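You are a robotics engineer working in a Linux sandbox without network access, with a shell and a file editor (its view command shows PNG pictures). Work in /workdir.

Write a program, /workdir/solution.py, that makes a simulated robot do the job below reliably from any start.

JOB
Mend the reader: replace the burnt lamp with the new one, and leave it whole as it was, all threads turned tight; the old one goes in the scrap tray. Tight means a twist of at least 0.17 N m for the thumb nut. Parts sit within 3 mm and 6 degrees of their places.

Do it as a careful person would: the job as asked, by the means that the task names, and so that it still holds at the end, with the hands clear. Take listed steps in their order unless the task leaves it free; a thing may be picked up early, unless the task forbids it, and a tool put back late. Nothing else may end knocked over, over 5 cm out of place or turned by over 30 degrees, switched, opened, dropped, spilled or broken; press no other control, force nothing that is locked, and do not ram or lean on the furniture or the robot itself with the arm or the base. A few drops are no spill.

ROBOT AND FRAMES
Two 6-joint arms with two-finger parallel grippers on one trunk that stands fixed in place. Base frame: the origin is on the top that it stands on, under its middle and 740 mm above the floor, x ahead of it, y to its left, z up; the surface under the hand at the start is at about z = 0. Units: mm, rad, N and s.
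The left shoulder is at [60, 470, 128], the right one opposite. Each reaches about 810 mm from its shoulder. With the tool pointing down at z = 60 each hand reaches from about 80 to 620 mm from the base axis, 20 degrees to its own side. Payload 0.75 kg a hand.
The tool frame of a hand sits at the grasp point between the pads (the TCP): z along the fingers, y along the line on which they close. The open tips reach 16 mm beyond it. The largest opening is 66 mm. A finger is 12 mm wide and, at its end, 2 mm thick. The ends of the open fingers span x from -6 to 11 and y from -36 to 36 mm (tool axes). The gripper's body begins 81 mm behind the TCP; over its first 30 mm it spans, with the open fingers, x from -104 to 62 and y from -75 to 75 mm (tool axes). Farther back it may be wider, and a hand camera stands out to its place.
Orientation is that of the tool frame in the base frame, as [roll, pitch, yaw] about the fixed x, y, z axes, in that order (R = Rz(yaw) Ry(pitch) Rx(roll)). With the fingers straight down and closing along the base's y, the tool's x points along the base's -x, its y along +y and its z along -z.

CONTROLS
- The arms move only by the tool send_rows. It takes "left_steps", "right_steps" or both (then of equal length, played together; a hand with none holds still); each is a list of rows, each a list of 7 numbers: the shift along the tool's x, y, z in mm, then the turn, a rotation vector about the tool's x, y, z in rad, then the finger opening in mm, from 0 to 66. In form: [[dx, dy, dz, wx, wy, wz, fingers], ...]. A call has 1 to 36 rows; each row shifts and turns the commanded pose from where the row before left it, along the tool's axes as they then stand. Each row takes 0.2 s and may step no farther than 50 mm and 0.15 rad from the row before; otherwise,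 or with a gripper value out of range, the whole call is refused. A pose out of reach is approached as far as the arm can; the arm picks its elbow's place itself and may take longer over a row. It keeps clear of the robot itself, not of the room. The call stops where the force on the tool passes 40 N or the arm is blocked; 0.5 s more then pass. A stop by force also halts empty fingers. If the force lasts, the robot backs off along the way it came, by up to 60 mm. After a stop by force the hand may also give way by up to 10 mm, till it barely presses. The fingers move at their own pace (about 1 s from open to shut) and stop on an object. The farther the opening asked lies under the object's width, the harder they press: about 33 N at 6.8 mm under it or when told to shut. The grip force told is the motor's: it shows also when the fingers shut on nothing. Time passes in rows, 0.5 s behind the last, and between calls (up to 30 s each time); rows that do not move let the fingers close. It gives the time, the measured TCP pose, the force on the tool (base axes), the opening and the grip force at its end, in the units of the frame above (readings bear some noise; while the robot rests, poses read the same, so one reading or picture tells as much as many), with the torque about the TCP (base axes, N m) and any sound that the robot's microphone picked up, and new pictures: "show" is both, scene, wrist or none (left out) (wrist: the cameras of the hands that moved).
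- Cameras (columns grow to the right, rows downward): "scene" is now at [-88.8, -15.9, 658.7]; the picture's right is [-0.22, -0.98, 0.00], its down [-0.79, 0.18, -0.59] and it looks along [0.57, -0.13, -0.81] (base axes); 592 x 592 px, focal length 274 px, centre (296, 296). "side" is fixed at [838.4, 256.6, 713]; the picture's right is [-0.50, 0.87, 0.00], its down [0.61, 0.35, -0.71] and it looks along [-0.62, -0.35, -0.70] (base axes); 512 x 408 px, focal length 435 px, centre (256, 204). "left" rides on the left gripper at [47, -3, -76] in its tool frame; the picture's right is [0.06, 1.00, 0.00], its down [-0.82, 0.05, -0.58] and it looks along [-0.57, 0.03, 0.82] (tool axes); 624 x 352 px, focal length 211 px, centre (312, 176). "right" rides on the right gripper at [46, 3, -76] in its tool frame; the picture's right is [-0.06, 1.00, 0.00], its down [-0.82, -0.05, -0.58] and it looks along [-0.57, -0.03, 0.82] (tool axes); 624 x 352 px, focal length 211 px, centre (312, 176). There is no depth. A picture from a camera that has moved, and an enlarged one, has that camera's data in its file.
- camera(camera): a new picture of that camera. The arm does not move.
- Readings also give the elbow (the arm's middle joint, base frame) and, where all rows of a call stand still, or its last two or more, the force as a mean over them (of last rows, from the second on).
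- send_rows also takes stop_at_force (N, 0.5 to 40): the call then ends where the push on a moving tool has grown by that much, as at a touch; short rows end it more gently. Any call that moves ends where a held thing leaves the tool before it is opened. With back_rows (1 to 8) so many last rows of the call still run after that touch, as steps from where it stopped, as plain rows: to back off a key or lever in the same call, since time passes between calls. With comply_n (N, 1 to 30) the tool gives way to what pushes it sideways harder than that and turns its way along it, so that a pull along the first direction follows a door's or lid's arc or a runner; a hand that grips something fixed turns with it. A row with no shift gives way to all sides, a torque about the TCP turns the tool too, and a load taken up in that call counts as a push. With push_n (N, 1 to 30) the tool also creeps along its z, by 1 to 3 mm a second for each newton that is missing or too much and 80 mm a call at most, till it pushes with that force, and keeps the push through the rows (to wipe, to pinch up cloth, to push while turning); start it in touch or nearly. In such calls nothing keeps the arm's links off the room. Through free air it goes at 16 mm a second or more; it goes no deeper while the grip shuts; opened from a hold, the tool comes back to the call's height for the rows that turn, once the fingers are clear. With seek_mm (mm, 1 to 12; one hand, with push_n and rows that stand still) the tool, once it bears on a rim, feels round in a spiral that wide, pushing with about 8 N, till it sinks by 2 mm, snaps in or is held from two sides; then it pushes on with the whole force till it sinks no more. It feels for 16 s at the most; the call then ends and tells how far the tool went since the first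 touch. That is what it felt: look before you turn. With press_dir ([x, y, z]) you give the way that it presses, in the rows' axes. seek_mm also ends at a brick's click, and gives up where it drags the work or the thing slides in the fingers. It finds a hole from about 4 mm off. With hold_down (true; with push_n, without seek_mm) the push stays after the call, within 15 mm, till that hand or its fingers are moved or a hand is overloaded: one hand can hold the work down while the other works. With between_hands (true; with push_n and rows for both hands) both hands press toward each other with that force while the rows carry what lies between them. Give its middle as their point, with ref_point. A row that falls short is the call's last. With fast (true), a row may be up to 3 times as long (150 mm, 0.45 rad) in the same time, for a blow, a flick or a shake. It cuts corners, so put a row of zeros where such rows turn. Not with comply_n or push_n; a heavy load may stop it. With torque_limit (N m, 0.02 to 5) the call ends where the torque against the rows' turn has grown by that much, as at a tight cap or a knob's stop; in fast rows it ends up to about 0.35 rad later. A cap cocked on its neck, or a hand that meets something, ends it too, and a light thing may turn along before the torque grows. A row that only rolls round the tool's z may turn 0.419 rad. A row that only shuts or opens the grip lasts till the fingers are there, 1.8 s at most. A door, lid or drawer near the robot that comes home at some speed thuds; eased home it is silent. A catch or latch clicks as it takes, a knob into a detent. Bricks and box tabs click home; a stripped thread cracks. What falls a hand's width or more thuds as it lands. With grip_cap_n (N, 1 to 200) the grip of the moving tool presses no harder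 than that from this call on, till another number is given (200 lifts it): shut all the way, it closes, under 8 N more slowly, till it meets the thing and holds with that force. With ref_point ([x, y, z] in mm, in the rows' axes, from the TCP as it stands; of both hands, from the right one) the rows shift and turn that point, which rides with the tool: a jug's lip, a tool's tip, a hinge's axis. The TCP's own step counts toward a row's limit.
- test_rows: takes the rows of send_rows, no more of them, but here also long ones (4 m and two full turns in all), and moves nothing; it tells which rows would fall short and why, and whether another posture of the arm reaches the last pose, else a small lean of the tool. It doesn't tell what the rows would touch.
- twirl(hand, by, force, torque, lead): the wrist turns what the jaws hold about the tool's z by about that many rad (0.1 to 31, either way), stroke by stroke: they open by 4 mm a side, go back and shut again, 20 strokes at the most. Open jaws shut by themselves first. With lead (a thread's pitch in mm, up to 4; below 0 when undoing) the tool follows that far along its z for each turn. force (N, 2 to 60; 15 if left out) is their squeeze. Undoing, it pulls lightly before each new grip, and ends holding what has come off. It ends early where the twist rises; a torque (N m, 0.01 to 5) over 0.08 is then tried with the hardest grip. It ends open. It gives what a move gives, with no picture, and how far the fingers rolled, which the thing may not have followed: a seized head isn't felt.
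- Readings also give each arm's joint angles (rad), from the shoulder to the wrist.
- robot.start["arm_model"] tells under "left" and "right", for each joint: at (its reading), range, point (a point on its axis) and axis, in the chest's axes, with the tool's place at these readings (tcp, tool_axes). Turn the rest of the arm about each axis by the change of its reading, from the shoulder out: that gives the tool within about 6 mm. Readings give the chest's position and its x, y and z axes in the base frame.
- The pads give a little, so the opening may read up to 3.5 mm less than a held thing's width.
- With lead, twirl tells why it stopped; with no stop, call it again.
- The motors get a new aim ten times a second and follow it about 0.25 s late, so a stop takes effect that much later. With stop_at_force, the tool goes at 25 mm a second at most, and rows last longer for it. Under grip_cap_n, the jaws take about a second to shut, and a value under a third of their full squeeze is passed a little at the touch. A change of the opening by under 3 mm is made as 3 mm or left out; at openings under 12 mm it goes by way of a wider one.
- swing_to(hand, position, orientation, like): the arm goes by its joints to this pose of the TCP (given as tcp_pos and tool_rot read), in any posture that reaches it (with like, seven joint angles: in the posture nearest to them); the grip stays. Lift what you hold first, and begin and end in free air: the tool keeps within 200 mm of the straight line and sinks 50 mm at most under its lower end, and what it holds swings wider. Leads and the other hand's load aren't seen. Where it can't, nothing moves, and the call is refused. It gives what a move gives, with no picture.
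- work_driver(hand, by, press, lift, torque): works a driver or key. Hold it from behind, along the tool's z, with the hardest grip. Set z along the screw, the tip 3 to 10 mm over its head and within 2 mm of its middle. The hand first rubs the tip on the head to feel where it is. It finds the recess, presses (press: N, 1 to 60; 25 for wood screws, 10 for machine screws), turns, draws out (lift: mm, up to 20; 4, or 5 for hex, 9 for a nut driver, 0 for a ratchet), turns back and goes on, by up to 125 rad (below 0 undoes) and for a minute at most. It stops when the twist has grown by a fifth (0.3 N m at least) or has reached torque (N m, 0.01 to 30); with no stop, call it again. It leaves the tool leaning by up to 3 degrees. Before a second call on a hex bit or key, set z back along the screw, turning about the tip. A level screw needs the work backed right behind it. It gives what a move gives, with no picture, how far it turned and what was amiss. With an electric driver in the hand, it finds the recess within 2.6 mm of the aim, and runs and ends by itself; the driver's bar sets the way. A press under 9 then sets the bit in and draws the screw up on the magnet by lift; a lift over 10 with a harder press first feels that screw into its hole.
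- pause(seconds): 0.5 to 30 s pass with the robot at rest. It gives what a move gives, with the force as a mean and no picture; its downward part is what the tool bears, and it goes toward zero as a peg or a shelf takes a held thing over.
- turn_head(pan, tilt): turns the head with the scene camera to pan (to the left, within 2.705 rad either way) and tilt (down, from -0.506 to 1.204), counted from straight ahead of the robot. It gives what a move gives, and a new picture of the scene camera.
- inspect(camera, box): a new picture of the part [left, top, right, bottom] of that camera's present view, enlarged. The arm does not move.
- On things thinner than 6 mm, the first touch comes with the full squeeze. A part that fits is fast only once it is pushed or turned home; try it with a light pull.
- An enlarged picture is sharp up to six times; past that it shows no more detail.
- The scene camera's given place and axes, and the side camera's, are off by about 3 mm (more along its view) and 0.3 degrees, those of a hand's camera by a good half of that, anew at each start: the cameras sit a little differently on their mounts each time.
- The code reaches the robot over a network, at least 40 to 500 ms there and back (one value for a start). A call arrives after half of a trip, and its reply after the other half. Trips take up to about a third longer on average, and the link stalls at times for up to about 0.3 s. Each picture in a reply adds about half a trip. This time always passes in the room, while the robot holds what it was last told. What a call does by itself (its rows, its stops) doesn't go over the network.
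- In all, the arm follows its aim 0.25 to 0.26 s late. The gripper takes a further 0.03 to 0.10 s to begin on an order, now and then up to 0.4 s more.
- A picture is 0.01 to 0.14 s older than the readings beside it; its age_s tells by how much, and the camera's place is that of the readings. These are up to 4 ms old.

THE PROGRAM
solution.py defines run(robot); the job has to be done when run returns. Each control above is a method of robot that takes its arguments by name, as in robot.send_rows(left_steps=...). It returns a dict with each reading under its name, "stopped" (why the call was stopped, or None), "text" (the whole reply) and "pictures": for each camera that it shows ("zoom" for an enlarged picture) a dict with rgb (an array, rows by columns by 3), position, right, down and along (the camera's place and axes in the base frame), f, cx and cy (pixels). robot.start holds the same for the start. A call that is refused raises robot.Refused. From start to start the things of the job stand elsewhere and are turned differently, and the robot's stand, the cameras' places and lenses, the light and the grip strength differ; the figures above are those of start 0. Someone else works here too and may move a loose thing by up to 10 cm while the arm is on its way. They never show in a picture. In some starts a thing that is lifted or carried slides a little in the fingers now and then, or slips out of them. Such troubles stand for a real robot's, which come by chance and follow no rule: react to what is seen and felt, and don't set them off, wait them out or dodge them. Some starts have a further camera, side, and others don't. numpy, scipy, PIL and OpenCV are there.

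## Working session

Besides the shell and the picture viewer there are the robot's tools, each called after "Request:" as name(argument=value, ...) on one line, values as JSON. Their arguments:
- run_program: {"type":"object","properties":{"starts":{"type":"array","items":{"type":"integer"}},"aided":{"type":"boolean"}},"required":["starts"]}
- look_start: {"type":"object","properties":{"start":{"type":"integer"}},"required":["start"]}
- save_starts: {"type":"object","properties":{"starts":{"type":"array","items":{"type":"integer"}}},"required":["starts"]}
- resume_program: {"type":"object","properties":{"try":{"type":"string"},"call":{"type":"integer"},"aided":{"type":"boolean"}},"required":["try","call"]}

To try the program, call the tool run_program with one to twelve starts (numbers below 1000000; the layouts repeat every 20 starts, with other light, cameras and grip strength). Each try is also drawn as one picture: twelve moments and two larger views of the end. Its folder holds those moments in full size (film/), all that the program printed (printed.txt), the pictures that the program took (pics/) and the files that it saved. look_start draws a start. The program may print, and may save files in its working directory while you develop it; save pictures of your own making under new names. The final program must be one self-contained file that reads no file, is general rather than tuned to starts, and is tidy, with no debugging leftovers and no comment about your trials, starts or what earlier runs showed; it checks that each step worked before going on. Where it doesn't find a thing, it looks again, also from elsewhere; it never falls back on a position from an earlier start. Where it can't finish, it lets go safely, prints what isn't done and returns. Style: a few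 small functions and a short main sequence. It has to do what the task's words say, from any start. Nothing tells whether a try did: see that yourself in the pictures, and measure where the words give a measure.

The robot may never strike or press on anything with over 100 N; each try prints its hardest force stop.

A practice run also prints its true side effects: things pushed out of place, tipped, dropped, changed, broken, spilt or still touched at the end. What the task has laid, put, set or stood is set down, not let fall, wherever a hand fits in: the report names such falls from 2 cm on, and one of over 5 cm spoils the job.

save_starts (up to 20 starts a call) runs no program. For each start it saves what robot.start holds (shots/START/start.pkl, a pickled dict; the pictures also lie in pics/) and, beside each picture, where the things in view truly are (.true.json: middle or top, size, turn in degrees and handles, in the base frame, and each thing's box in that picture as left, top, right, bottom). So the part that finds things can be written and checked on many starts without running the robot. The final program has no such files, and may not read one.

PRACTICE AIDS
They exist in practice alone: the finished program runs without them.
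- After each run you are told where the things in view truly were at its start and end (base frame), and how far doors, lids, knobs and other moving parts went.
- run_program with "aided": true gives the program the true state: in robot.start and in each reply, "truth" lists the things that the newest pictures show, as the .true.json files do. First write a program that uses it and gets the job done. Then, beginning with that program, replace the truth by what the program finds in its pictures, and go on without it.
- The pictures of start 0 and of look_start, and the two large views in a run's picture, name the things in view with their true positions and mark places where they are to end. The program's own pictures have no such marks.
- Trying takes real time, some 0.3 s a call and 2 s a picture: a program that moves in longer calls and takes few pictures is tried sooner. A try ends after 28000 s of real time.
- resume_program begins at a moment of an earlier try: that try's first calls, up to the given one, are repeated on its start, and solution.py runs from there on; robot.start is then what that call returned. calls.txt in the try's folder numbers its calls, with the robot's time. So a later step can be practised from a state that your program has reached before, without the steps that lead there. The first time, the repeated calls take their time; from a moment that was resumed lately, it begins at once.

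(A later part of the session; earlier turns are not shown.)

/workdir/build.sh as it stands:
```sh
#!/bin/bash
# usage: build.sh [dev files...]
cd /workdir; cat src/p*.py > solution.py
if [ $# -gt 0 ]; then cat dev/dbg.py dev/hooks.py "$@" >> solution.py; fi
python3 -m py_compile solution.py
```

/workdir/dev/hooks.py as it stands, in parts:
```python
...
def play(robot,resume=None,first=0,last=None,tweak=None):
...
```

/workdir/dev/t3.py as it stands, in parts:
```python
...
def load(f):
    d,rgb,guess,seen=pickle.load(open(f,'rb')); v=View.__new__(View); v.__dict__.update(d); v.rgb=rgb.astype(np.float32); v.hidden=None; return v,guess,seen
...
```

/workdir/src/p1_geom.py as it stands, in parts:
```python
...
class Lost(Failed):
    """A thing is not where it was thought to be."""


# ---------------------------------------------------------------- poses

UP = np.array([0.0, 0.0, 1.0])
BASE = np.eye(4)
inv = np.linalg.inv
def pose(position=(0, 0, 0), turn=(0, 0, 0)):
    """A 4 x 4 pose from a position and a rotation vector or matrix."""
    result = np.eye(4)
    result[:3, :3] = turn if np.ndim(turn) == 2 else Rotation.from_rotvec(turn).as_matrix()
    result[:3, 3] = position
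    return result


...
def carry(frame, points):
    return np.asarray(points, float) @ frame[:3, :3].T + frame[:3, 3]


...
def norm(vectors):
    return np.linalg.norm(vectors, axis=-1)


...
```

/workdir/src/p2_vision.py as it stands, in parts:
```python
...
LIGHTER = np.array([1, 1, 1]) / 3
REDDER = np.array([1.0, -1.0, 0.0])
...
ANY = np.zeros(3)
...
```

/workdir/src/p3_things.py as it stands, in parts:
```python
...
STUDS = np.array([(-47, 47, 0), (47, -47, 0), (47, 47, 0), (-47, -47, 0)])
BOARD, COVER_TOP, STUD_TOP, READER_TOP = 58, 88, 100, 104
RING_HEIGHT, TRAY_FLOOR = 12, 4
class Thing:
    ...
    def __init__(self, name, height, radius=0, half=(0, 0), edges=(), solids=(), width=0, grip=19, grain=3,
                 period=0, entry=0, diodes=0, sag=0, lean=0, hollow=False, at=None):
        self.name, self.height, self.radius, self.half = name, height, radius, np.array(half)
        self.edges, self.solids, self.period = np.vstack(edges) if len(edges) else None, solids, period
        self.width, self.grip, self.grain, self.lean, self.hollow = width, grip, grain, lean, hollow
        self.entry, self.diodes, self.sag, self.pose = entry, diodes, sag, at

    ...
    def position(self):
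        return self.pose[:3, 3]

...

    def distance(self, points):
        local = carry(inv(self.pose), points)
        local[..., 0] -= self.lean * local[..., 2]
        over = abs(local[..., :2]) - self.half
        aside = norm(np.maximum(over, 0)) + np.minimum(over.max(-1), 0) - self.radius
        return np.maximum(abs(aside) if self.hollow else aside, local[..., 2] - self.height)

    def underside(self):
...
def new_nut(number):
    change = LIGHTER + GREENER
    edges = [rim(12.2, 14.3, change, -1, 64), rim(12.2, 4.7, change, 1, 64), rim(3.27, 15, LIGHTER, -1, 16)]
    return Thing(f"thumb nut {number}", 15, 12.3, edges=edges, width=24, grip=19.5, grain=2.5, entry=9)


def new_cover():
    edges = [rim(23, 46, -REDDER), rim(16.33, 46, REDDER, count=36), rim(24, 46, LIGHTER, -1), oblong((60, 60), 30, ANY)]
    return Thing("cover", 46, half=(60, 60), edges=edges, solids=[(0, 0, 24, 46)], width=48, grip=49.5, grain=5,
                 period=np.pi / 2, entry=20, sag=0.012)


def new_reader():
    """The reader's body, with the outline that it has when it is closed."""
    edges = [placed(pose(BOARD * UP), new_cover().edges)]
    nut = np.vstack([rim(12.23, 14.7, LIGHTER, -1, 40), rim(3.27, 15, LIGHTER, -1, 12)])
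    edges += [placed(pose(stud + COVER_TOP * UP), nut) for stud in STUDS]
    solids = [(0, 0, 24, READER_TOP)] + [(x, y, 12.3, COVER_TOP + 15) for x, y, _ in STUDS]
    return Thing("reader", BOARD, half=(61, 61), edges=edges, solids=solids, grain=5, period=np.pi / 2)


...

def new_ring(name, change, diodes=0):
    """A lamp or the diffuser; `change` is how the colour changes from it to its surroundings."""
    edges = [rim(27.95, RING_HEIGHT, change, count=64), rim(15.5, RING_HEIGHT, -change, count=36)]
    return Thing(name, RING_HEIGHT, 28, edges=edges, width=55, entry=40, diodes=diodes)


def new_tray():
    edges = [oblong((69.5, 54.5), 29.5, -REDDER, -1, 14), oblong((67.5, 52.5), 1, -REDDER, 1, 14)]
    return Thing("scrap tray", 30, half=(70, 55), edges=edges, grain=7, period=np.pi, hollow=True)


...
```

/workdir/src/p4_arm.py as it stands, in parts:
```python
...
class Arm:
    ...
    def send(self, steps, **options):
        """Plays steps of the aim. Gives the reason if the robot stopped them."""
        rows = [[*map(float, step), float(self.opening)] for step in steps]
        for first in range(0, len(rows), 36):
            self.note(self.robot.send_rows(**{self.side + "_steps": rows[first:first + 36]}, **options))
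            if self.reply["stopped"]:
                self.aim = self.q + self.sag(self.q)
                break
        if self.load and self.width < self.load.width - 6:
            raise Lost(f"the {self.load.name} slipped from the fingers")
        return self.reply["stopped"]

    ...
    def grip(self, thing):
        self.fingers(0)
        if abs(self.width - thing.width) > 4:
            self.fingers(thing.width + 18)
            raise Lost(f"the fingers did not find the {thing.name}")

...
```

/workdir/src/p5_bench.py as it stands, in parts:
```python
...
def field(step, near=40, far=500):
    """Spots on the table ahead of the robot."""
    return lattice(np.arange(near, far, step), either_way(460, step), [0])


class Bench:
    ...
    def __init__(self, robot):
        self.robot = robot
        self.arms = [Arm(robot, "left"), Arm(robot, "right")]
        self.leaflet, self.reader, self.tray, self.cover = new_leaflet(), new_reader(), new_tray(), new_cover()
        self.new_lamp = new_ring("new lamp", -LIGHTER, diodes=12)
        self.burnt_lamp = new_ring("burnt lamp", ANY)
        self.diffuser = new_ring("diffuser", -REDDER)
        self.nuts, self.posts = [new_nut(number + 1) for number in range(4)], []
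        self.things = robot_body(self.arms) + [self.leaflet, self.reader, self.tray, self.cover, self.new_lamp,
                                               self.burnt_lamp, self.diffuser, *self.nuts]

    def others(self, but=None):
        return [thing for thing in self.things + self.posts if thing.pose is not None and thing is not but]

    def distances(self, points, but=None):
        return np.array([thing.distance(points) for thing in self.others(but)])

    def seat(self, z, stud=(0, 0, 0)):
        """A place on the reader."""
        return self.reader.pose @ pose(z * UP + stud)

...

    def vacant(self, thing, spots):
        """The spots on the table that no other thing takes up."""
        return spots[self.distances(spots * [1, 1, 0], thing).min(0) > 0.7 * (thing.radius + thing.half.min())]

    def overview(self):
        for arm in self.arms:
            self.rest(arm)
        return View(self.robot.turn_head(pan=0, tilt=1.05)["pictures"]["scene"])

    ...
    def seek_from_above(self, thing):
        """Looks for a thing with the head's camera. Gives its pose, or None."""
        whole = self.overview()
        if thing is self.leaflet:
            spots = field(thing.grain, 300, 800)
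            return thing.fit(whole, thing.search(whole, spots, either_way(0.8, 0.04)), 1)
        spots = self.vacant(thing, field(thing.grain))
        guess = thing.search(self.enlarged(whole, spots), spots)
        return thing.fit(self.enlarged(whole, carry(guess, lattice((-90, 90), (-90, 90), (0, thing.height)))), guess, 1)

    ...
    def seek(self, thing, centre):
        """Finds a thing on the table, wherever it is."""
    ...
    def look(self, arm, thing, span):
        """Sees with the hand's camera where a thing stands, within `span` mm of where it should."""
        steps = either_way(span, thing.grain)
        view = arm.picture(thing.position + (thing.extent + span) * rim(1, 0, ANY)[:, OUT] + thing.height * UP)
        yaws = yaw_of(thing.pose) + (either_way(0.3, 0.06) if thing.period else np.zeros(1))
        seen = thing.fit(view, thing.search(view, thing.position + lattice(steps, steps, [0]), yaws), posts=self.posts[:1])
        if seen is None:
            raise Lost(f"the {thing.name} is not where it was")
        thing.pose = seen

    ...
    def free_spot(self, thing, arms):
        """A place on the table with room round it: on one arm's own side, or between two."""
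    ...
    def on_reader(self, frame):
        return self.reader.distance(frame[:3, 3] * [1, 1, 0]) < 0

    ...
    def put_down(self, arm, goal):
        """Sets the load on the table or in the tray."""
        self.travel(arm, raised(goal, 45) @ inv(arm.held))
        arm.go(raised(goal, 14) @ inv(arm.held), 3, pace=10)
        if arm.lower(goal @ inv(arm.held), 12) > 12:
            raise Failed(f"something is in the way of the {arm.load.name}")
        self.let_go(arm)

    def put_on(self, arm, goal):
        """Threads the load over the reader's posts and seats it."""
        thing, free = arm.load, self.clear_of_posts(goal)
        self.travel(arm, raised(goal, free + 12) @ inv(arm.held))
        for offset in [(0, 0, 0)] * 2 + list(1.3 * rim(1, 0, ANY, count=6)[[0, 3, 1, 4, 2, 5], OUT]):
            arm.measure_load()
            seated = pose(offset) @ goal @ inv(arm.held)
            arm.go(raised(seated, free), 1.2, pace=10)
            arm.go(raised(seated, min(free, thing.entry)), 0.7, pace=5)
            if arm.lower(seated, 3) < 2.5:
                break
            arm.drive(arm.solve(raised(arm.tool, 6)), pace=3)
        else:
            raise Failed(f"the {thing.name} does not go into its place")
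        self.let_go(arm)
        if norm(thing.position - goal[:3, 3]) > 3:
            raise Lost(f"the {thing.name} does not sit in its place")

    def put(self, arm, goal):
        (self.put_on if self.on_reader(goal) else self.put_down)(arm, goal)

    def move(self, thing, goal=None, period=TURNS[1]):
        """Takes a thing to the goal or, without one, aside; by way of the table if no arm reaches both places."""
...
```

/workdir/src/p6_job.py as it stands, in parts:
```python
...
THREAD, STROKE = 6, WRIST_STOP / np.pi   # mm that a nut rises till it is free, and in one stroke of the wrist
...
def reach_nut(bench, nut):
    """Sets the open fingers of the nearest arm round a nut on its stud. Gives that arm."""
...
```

```bash
cd /workdir; cat src/p6*; cat dev/hooks.py; cat dev/r.py; cat dev/dbg.py
```

```text
# ---------------------------------------------------------------- thumb nuts

THREAD, STROKE = 6, WRIST_STOP / np.pi   # mm that a nut rises till it is free, and in one stroke of the wrist


def grip_nut(arm, nut, roll):
    """Winds the open hand back to a roll of the wrist and takes the nut anew."""
    arm.fingers(nut.width + 12)
    arm.roll_to(roll)
    arm.go(hand_at(nut.position + nut.grip * UP, yaw_of(arm.tool)), 1.2)
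    arm.grip(nut)


def reach_nut(bench, nut):
    """Sets the open fingers of the nearest arm round a nut on its stud. Gives that arm."""
    arm = bench.nearest_arm(nut.position)
    arm.fingers(nut.width + 14)
    above = hand_at(nut.position + (nut.height + TIPS + 5) * UP, arm.outward(nut.position)[1])
    bench.travel(arm, raised(above, 12))
    arm.go(above, 1.5)
    arm.go(hand_at(nut.position + nut.grip * UP, yaw_of(above)), 1.5)
    return arm


def leave_nut(arm, nut):
    arm.fingers(nut.width + 14)
    arm.go(raised(arm.tool, 20), pace=10)


def unscrew(bench, nut):
    arm = reach_nut(bench, nut)
    for stroke in range(1, 12):
        grip_nut(arm, nut, -WRIST_STOP)
        arm.roll_to(WRIST_STOP)
        nut.pose[2, 3] = COVER_TOP + min(stroke * STROKE, THREAD)
        if stroke * STROKE > THREAD:
            grip_nut(arm, nut, 0)
            low = arm.tool
            arm.drive(arm.solve(raised(low, 8)), pace=2)
            if arm.tool[2, 3] - low[2, 3] > 4:
                nut.pose = raised(nut.pose, arm.tool[2, 3] - low[2, 3])
                arm.take(nut)
                arm.go(raised(low, 13), pace=4)
                return bench.put_down(arm, bench.free_spot(nut, [arm]))
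            arm.relax()
    raise Failed(f"the {nut.name} does not come off")


def wrench(arm, nut):
    """Turns a seated nut on in small steps. Gives the greatest twist that was read."""
    nut.pose[2, 3], peak = COVER_TOP, 0
    grip_nut(arm, nut, 1)
    for _ in range(14):
        arm.roll(-0.05)
        arm.send([np.zeros(6)] * 3)
        peak = max(peak, arm.twist)
        if peak > 0.45:
            break
    return peak


def screw_on(bench, nut, stud):
    bench.move(nut, bench.seat(COVER_TOP + THREAD, stud))
    nut.pose = bench.seat(COVER_TOP + THREAD, stud)
    arm = reach_nut(bench, nut)
    for stroke in range(1, 11):
        grip_nut(arm, nut, WRIST_STOP)
        arm.drive(arm.solve(raised(arm.tool, -1)))
        if arm.roll_to(-WRIST_STOP, torque_limit=0.15) and wrench(arm, nut) > 0.3:
            return leave_nut(arm, nut)
        nut.pose[2, 3] = COVER_TOP + max(THREAD - stroke * STROKE, 0)
    raise Failed(f"the {nut.name} does not take the thread")


def tighten(bench, nut):
    arm = reach_nut(bench, nut)
    twist = wrench(arm, nut)
    leave_nut(arm, nut)
    if twist < 0.3:
        raise Failed(f"the {nut.name} is not tight")


def scrap(bench):
    bench.seek(bench.tray, bench.tray.position)
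    bench.move(bench.burnt_lamp, raised(bench.tray.pose, TRAY_FLOOR))


def plan(bench):
    return [("find the things", bench.survey),
            *[(f"take off the {nut.name}", unscrew, bench, nut) for nut in bench.nuts],
            ("take off the cover", bench.move, bench.cover),
            ("take off the diffuser", bench.move, bench.diffuser),
            ("scrap the burnt lamp", scrap, bench),
            ("put in the new lamp", lambda: bench.move(bench.new_lamp, bench.seat(BOARD), np.pi / 6)),
            ("put on the diffuser", lambda: bench.move(bench.diffuser, bench.seat(BOARD + RING_HEIGHT), 2 * np.pi)),
            ("put on the cover", lambda: bench.move(bench.cover, bench.seat(BOARD), 2 * np.pi)),
            *[(f"screw on the {nut.name}", screw_on, bench, nut, stud) for nut, stud in zip(bench.nuts, STUDS)],
            *[(f"tighten the {nut.name}", tighten, bench, nut) for nut in bench.nuts],
            ("clear the hands", bench.overview)]
import pickle, time, os, traceback, functools
_LOG=open('log.txt','w')
ROBOT=None; DEPTH=[0]; IMS=[]
def log(*a):
    print(f'[{ROBOT._n-1+BASE_N}]'+' '*DEPTH[0],*a,file=_LOG); _LOG.flush()
def fr(T):
    if T is None: return 'None'
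    z=T[:3,2]*np.sign(T[2,2])
    return f'{T[:3,3].round(1)} yaw {np.degrees(yaw_of(T)):.1f} tilt {np.degrees(z[:2]).round(1)}'
def st(arm,tag=''):
    r=arm.reply; h=arm.side
    log(f"t={r['t']}",tag,h,fr(arm.tool),'F',r[h+'_force'],'T',r[h+'_ft_torque'],'w',r[h+'_grip_width'],r[h+'_gripper_force'],r['stopped'] or '')
def extra(r):
    keys=('t:','left_','right_','chest','head','left joints','right joints')
    return ' | '.join(l for l in r['text'].split('\n') if not l.startswith(keys))
def truth(r,name): return [(t['centre'],t['yaw'],t['tilt']) for t in r.get('truth',[]) if t['name']==name]
def brief(a):
    if isinstance(a,Arm): return a.side
    if isinstance(a,Thing): return a.name
    if isinstance(a,np.ndarray) and a.shape==(4,4): return fr(a)
    if isinstance(a,np.ndarray) and a.size<7: return str(a)
    if isinstance(a,(float,np.floating)): return f'{a:.2f}'
    if isinstance(a,(int,str,bool,np.bool_)) or a is None: return str(a)
    return '_'
def traced(owner,name,after=None,before=True):
    f=owner[name] if isinstance(owner,dict) else getattr(owner,name)
    @functools.wraps(f)
    def g(*a,**k):
        if before: log('>',name,*[brief(x) for x in a],k or '')
        DEPTH[0]+=1; n=ROBOT._n
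        try: r=f(*a,**k)
        except Failed as e: log('!!',name,repr(e)); raise
        finally: DEPTH[0]-=1
        if after: after(r,ROBOT._n-n,*a,**k)
        return r
    if isinstance(owner,dict): owner[name]=g
    else: setattr(owner,name,g)
def _go(r,n,arm,goal,within=None,pace=0):
    m=gap(goal,arm.tool); log('go',arm.side,fr(goal),within,'calls',n,'miss',m[:3].round(1),np.degrees(m[3:]).round(1),f"t={arm.reply['t']}")
traced(Arm,'go',_go,False)
traced(Arm,'lower',lambda r,n,arm,*a,**k:st(arm,f'lowered {r:.1f} calls {n}'),False)
traced(Arm,'grip',lambda r,n,arm,*a,**k:st(arm,'grip'),False)
traced(Arm,'measure_fingers',lambda r,n,arm:log('fingers',r,arm.lens_z-arm.mount[2,3]),False)
traced(Arm,'calibrate',lambda r,n,arm,*a:log('calibrate',r),False)
for _n in ('pick','put_down','park','seek','seek_by_hand','seek_from_above','put_on','move','recover'):
    if hasattr(Bench,_n): traced(Bench,_n)
traced(Bench,'look',lambda r,n,b,arm,thing,*a,**k:log('look',thing.name,fr(thing.pose)),False)
traced(Arm,'roll',lambda r,n,arm,a,*b,**k:(a<0 and arm.width<30) and log(f'roll {a:.2f} q6 {arm.q[5]:.3f} twist {arm.twist} z {arm.tool[2,3]:.1f} w {arm.width}',r or ''),False)
traced(globals(),'wrench',lambda r,n,arm,nut:log('wrench',r,'calls',n),False)
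_ml=Arm.measure_load
def _ml2(arm):
    h=arm.held; r=_ml(arm); d=gap(arm.held,h); log('load',arm.load.name,r,'held',arm.held[:3,3],'change',d[:3],np.degrees(d[3:])); return r
Arm.measure_load=_ml2
_fo=fit_outline
def fit_outline(view,guess,edges,solids,spread,*a):
    r=_fo(view,guess,edges,solids,spread,*a)
    if len(edges)<300:
        sc=find(view,edges,r[0][None,:3,3],[pose(turn=r[0][:3,:3])],1.5)[1]
        log('fit share %.2f score %.2f'%(r[2],sc),fr(r[0]),'pic',ROBOT._n-1)
        im=overlay(view,r[0],edges,solids,k=624/view.size[0]); pickle.dump(({k:v for k,v in view.__dict__.items() if k not in ('hidden','rgb')},view.rgb.astype(np.float16),guess,r[0]),open(f'fit_{ROBOT._n-1+BASE_N:04d}.pkl','wb')); cv2.imwrite(f'fit_{ROBOT._n-1+BASE_N:04d}.jpg',im[...,::-1])
    return r
_send=Arm.send
def _send2(arm,steps,**k):
    try: return _send(arm,steps,**k)
    finally:
        e=extra(arm.reply)
        if e.strip(' |'): log('   note:',e[:300])
Arm.send=_send2
CLASSES={c.__name__:c for c in (Arm,Thing,View,Bench)}
class P(pickle.Pickler):
    def persistent_id(self,o):
        if o is ROBOT: return 'robot'
        if isinstance(o,type) and o in CLASSES.values(): return o.__name__
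class U(pickle.Unpickler):
    def persistent_load(self,i): return ROBOT if i=='robot' else CLASSES[i]
def save_state(bench,k):
    P(open(f'state_{k}.pkl','wb')).dump((bench,ROBOT._n-1+BASE_N)); log('STATE',k,'t',max(a.reply['t'] for a in bench.arms))
def load_state(path):
    global BASE_N
    bench,BASE_N=U(open(path,'rb')).load()
    for arm in bench.arms:
        arm.note(ROBOT.start)
        if not hasattr(arm,'stiction'): arm.stiction=STICTION
        if hasattr(arm,'bias'): arm.aim=arm.aim-arm.bias; del arm.bias
    g=globals(); A=g['Arm']; g['Arm']=lambda robot,side:[a for a in bench.arms if a.side==side][0]
    fresh=Bench(ROBOT); g['Arm']=A
    for t in bench.things:
        for f in fresh.things:
            if f.name==t.name: t.__dict__.update({k:v for k,v in f.__dict__.items() if k!='pose'})
    if not hasattr(bench,'posts'): bench.posts=reader_posts(bench.reader.pose); bench.things=[t for t in bench.things if t.name not in ('lens','stud')]
    for k,v in fresh.__dict__.items():
        if k not in bench.__dict__: bench.__dict__[k]=v
    return bench
BASE_N=0
def play(robot,resume=None,first=0,last=None,tweak=None):
    global ROBOT
    ROBOT=robot
    bench=load_state(resume) if resume else Bench(robot)
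    if tweak: tweak(bench)
    try:
        for k,(text,action,*args) in list(enumerate(plan(bench)))[first:last]:
            log('=====',k,text); action(*args); save_state(bench,k+1)
    except Exception as e:
        log(traceback.format_exc()); print('FAILED',repr(e)[:200]); return None
    return bench
def run(robot):
    play(robot,'/workdir/runs/019_start4/state_6.pkl',6)
np.set_printoptions(precision=2, suppress=True, linewidth=200)
def overlay(view, frame, edges, solids=(), k=1):
    im = cv2.resize(view.rgb, None, fx=k, fy=k, interpolation=cv2.INTER_CUBIC).clip(0,255).astype(np.uint8)
    seen = visible(view, frame, edges, solids)
    if len(seen):
        at, normal, found = find_edges(view, frame, seen, 2)
        uv = view.pixels(seen[:, :3], frame)
        good = found & (abs(((uv-at)*normal).sum(1)) < 1)
        for p, g in zip(uv, good):
            cv2.circle(im, tuple(int(v) for v in np.round(((p+.5)*k-.5)*16)), 14, (0,255,0) if g else (255,0,255), -1, cv2.LINE_AA, 4)
    return im
def grid(ims, cols, out):
    h=max(i.shape[0] for i in ims); w=max(i.shape[1] for i in ims)
    W=np.zeros((h*((len(ims)+cols-1)//cols),w*cols,3),np.uint8)
    for k,i in enumerate(ims): W[k//cols*h:k//cols*h+i.shape[0],k%cols*w:k%cols*w+i.shape[1]]=i
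    cv2.imwrite(out,W[...,::-1])
```

```bash
cd /workdir; python3 - <<'EOF'
import re
def sub(path, a, b, n=1):
    s=open(path).read()
    assert s.count(a)>=1, (path,a)
    s=s.replace(a,b) if n==0 else s.replace(a,b,n)
    open(path,'w').write(s)
sub('src/p1_geom.py','''    """A thing is not where it was thought to be."""
''','''    """A thing is not where it was thought to be."""

    def __init__(self, thing, how):
        super().__init__(f"the {thing.name} {how}")
        self.thing = thing
''')
sub('src/p4_arm.py','''raise Lost(f"the {self.load.name} slipped from the fingers")''','''thing, self.load = self.load, None
            thing.pose = pose((self.tool @ self.held)[:3, 3])
            raise Lost(thing, "slipped from the fingers")''')
sub('src/p4_arm.py','''raise Lost(f"the fingers did not find the {thing.name}")''','''raise Lost(thing, "is not between the fingers")''')
sub('src/p5_bench.py','''raise Lost(f"the {thing.name} is not where it was")''','''raise Lost(thing, "is not where it was")''')
sub('src/p5_bench.py','''raise Lost(f"the {thing.name} does not sit in its place")''','''raise Lost(thing, "does not sit in its place")''')
sub('src/p5_bench.py','''    def vacant(self, thing, spots):
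        """The spots on the table that no other thing takes up."""
        return spots[self.distances(spots * [1, 1, 0], thing).min(0) > 0.7 * (thing.radius + thing.half.min())]
''','''    def resting_places(self, thing):
        """The spots where a thing may stand: on the bare table, or on another thing's deck."""
        spots, size = field(thing.grain), 0.7 * (thing.radius + thing.half.min())
        free = np.ones(len(spots), bool)
        for other in sorted(self.others(thing), key=lambda other: other.position[2] + other.height):
            aside = other.aside(spots * [1, 1, 0])
            if other.deck and thing.width:
                spots[aside < 0, 2] = other.position[2] + other.deck
                free = (aside < 0) | free & (aside > size)
            elif other not in self.posts:
                free &= (aside > size) | (spots[:, 2] > other.position[2] + other.height)
        return spots[free]
''')
sub('src/p5_bench.py','self.vacant(thing, field(thing.grain))','self.resting_places(thing)',0)
sub('src/p3_things.py','''    def distance(self, points):
        local = carry(inv(self.pose), points)
        local[..., 0] -= self.lean * local[..., 2]
        over = abs(local[..., :2]) - self.half
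        aside = norm(np.maximum(over, 0)) + np.minimum(over.max(-1), 0) - self.radius
        return np.maximum(abs(aside) if self.hollow else aside, local[..., 2] - self.height)
''','''    def aside(self, points):
        """How far points lie outside its walls."""
        local = carry(inv(self.pose), points)
        over = abs(local[..., :2] - [self.lean, 0] * local[..., 2:]) - self.half
        return norm(np.maximum(over, 0)) + np.minimum(over.max(-1), 0) - self.radius

    def distance(self, points):
        aside = self.aside(points)
        return np.maximum(abs(aside) if self.hollow else aside, points[..., 2] - self.position[2] - self.height)
''')
sub('src/p3_things.py','sag=0, lean=0, hollow=False, at=None','sag=0, lean=0, deck=0, hollow=False, at=None')
sub('src/p3_things.py','self.entry, self.diodes, self.sag, self.pose = entry, diodes, sag, at','self.entry, self.diodes, self.sag, self.deck, self.pose = entry, diodes, sag, deck, at')
sub('src/p3_things.py','entry=20, sag=0.012)','entry=20, sag=0.012, deck=30)')
sub('src/p3_things.py','solids=solids, grain=5, period=np.pi / 2)','solids=solids, grain=5, period=np.pi / 2, deck=BOARD)')
sub('src/p3_things.py','period=np.pi, hollow=True)','period=np.pi, deck=TRAY_FLOOR, hollow=True)')
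sub('src/p3_things.py','entry=40, diodes=diodes)','entry=40, diodes=diodes, deck=RING_HEIGHT)')
sub('src/p5_bench.py','return self.reader.distance(frame[:3, 3] * [1, 1, 0]) < 0','return self.reader.aside(frame[:3, 3]) < 0')
EOF
grep -n "deck\|aside(" src/*.py | head -30
```

```text
src/p3_things.py:15:                 period=0, entry=0, diodes=0, sag=0, lean=0, deck=0, hollow=False, at=None):
src/p3_things.py:19:        self.entry, self.diodes, self.sag, self.deck, self.pose = entry, diodes, sag, deck, at
src/p3_things.py:29:    def aside(self, points):
src/p3_things.py:36:        aside = self.aside(points)
src/p3_things.py:80:                 period=np.pi / 2, entry=20, sag=0.012, deck=30)
src/p3_things.py:89:    return Thing("reader", BOARD, half=(61, 61), edges=edges, solids=solids, grain=5, period=np.pi / 2, deck=BOARD)
src/p3_things.py:100:    return Thing(name, RING_HEIGHT, 28, edges=edges, width=55, entry=40, diodes=diodes, deck=RING_HEIGHT)
src/p3_things.py:105:    return Thing("scrap tray", 30, half=(70, 55), edges=edges, grain=7, period=np.pi, deck=TRAY_FLOOR, hollow=True)
src/p5_bench.py:82:        """The spots where a thing may stand: on the bare table, or on another thing's deck."""
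src/p5_bench.py:86:            aside = other.aside(spots * [1, 1, 0])
src/p5_bench.py:87:            if other.deck and thing.width:
src/p5_bench.py:88:                spots[aside < 0, 2] = other.position[2] + other.deck
src/p5_bench.py:211:        return self.reader.aside(frame[:3, 3]) < 0
```

```bash
cd /workdir; python3 - <<'EOF'
import re
def sub(path, a, b, n=1):
    s=open(path).read()
    assert s.count(a)>=1, (path,a)
    s=s.replace(a,b) if n==0 else s.replace(a,b,n)
    open(path,'w').write(s)
s=open('src/p5_bench.py').read()
i=s.index('    def resting_places'); j=s.index('    def overview')
s=s[:i]+'''    def resting_places(self, thing):
        """The spots where a thing may stand: on the table, or at its level on the reader."""
        spots, size = field(thing.grain), 0.7 * (thing.radius + thing.half.min())
        if thing.level:
            spots[self.reader.aside(spots) < 0, 2] = thing.level
        for other in self.others(thing):
            if other.extent > 0.9 * thing.extent:
                spots = spots[(other.distance(spots) > size) | (abs(spots[:, 2] - other.position[2]) > 8)]
        return spots

'''+s[j:]
open('src/p5_bench.py','w').write(s)
sub('src/p3_things.py','lean=0, deck=0, hollow','lean=0, level=0, hollow')
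sub('src/p3_things.py','self.sag, self.deck, self.pose = entry, diodes, sag, deck, at','self.sag, self.level, self.pose = entry, diodes, sag, level, at')
sub('src/p3_things.py','sag=0.012, deck=30)','sag=0.012, level=BOARD)')
sub('src/p3_things.py',', deck=BOARD)',')')
sub('src/p3_things.py',', deck=TRAY_FLOOR','')
sub('src/p3_things.py','deck=RING_HEIGHT)','level=level)')
sub('src/p3_things.py','def new_ring(name, change, diodes=0):','def new_ring(name, change, level, diodes=0):')
sub('src/p3_things.py','grain=2.5, entry=9)','grain=2.5, entry=9,\n                 level=COVER_TOP + 3)')
sub('src/p5_bench.py','new_ring("new lamp", -LIGHTER, diodes=12)','new_ring("new lamp", -LIGHTER, BOARD, diodes=12)')
sub('src/p5_bench.py','new_ring("burnt lamp", ANY)','new_ring("burnt lamp", ANY, BOARD)')
sub('src/p5_bench.py','new_ring("diffuser", -REDDER)','new_ring("diffuser", -REDDER, BOARD + RING_HEIGHT)')
sub('src/p5_bench.py','''    def put(self, arm, goal):''','''    def put_aside(self):
        """Sets down whatever the hands hold."""
        for arm in self.arms:
            if arm.load:
                self.put_down(arm, self.free_spot(arm.load, [arm]))

    def recover(self, thing):
        """Finds a lost thing again and empties the hands."""
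        self.seek(thing, thing.position)
        self.put_aside()

    def put(self, arm, goal):''')
sub('src/p6_job.py','''def unscrew(bench, nut):
    arm = reach_nut(bench, nut)''','''def on_stud(bench, nut):
    return min(norm((nut.position - bench.seat(0, stud)[:3, 3])[:2]) for stud in STUDS) < 4


def unscrew(bench, nut):
    if not on_stud(bench, nut):
        return bench.move(nut)
    arm = reach_nut(bench, nut)''')
sub('src/p6_job.py','''    bench.move(nut, bench.seat(COVER_TOP + THREAD, stud))
    nut.pose''','''    if not on_stud(bench, nut):
        bench.move(nut, bench.seat(COVER_TOP + THREAD, stud))
    nut.pose''')
s=open('src/p6_job.py').read()
s+='''

def attempt(bench, action, *args):
    """Does a step; where a thing is lost, it is sought and the step begun again."""
    lost = None
    for _ in range(6):
        try:
            if lost:
                bench.recover(lost.thing)
            return action(*args)
        except Lost as trouble:
            print(f"Looking again: {trouble}.")
            lost = trouble
    raise lost
'''
open('src/p6_job.py','w').write(s)
sub('dev/hooks.py','action(*args); save_state','attempt(bench,action,*args); save_state')
EOF
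cat > dev/r.py <<'EOF'
def run(robot):
    play(robot,'/workdir/runs/024_start4/state_11.pkl',11)
EOF
./build.sh dev/r.py
```

```text
(no output)
```

Request:
resume_program(try="024_start4", call=688, aided=true)

```text
start 4: the program ran to its end; ended at 2421 s after 524 calls; force stops 0; side effects: none; picture: runs/025_start4/film.png
truly, at the start (base frame, mm): new lamp middle [231.0, -73.0, 6.0], turned 88.0 degrees; reader cover middle [330.0, 50.0, 81.0], turned -90.0 degrees; thumb nut middle [283.0, 97.0, 95.0], turned -90.0 degrees; thumb nut middle [377.0, 97.0, 95.0], turned -90.0 degrees; thumb nut middle [283.0, 3.0, 95.0], turned -90.0 degrees; thumb nut middle [377.0, 3.0, 95.0], turned -90.0 degrees; scrap top [413.0, -128.0, 4.0], turned 172.0 degrees; scrap tray middle [413.0, -128.0, 15.0], turned 172.0 degrees; leaflet middle [608.0, 32.0, 133.0], turned -88.0 degrees
truly, at the end (base frame, mm): new lamp middle [330.0, 50.0, 64.0], turned 60.0 degrees; diffuser ring middle [331.0, 50.0, 76.0], turned -90.0 degrees; reader cover middle [331.0, 51.0, 81.0], turned -90.0 degrees; thumb nut middle [283.0, 97.0, 95.0], turned 41.0 degrees; thumb nut middle [377.0, 97.0, 95.0], turned -29.0 degrees; thumb nut middle [276.0, -2.0, 101.0], turned 137.0 degrees; thumb nut middle [377.0, 3.0, 95.0], turned -14.0 degrees; burnt lamp middle [414.0, -124.0, 10.0], turned -83.0 degrees; scrap top [413.0, -128.0, 4.0], turned 172.0 degrees; scrap tray middle [413.0, -128.0, 15.0], turned 172.0 degrees; leaflet middle [608.0, 32.0, 133.0], turned -88.0 degrees
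Looking again: the thumb nut 1 is not where it was.
Looking again: the thumb nut 4 is not where it was.
FAILED Failed('the thumb nut 4 is nowhere to be seen')
```

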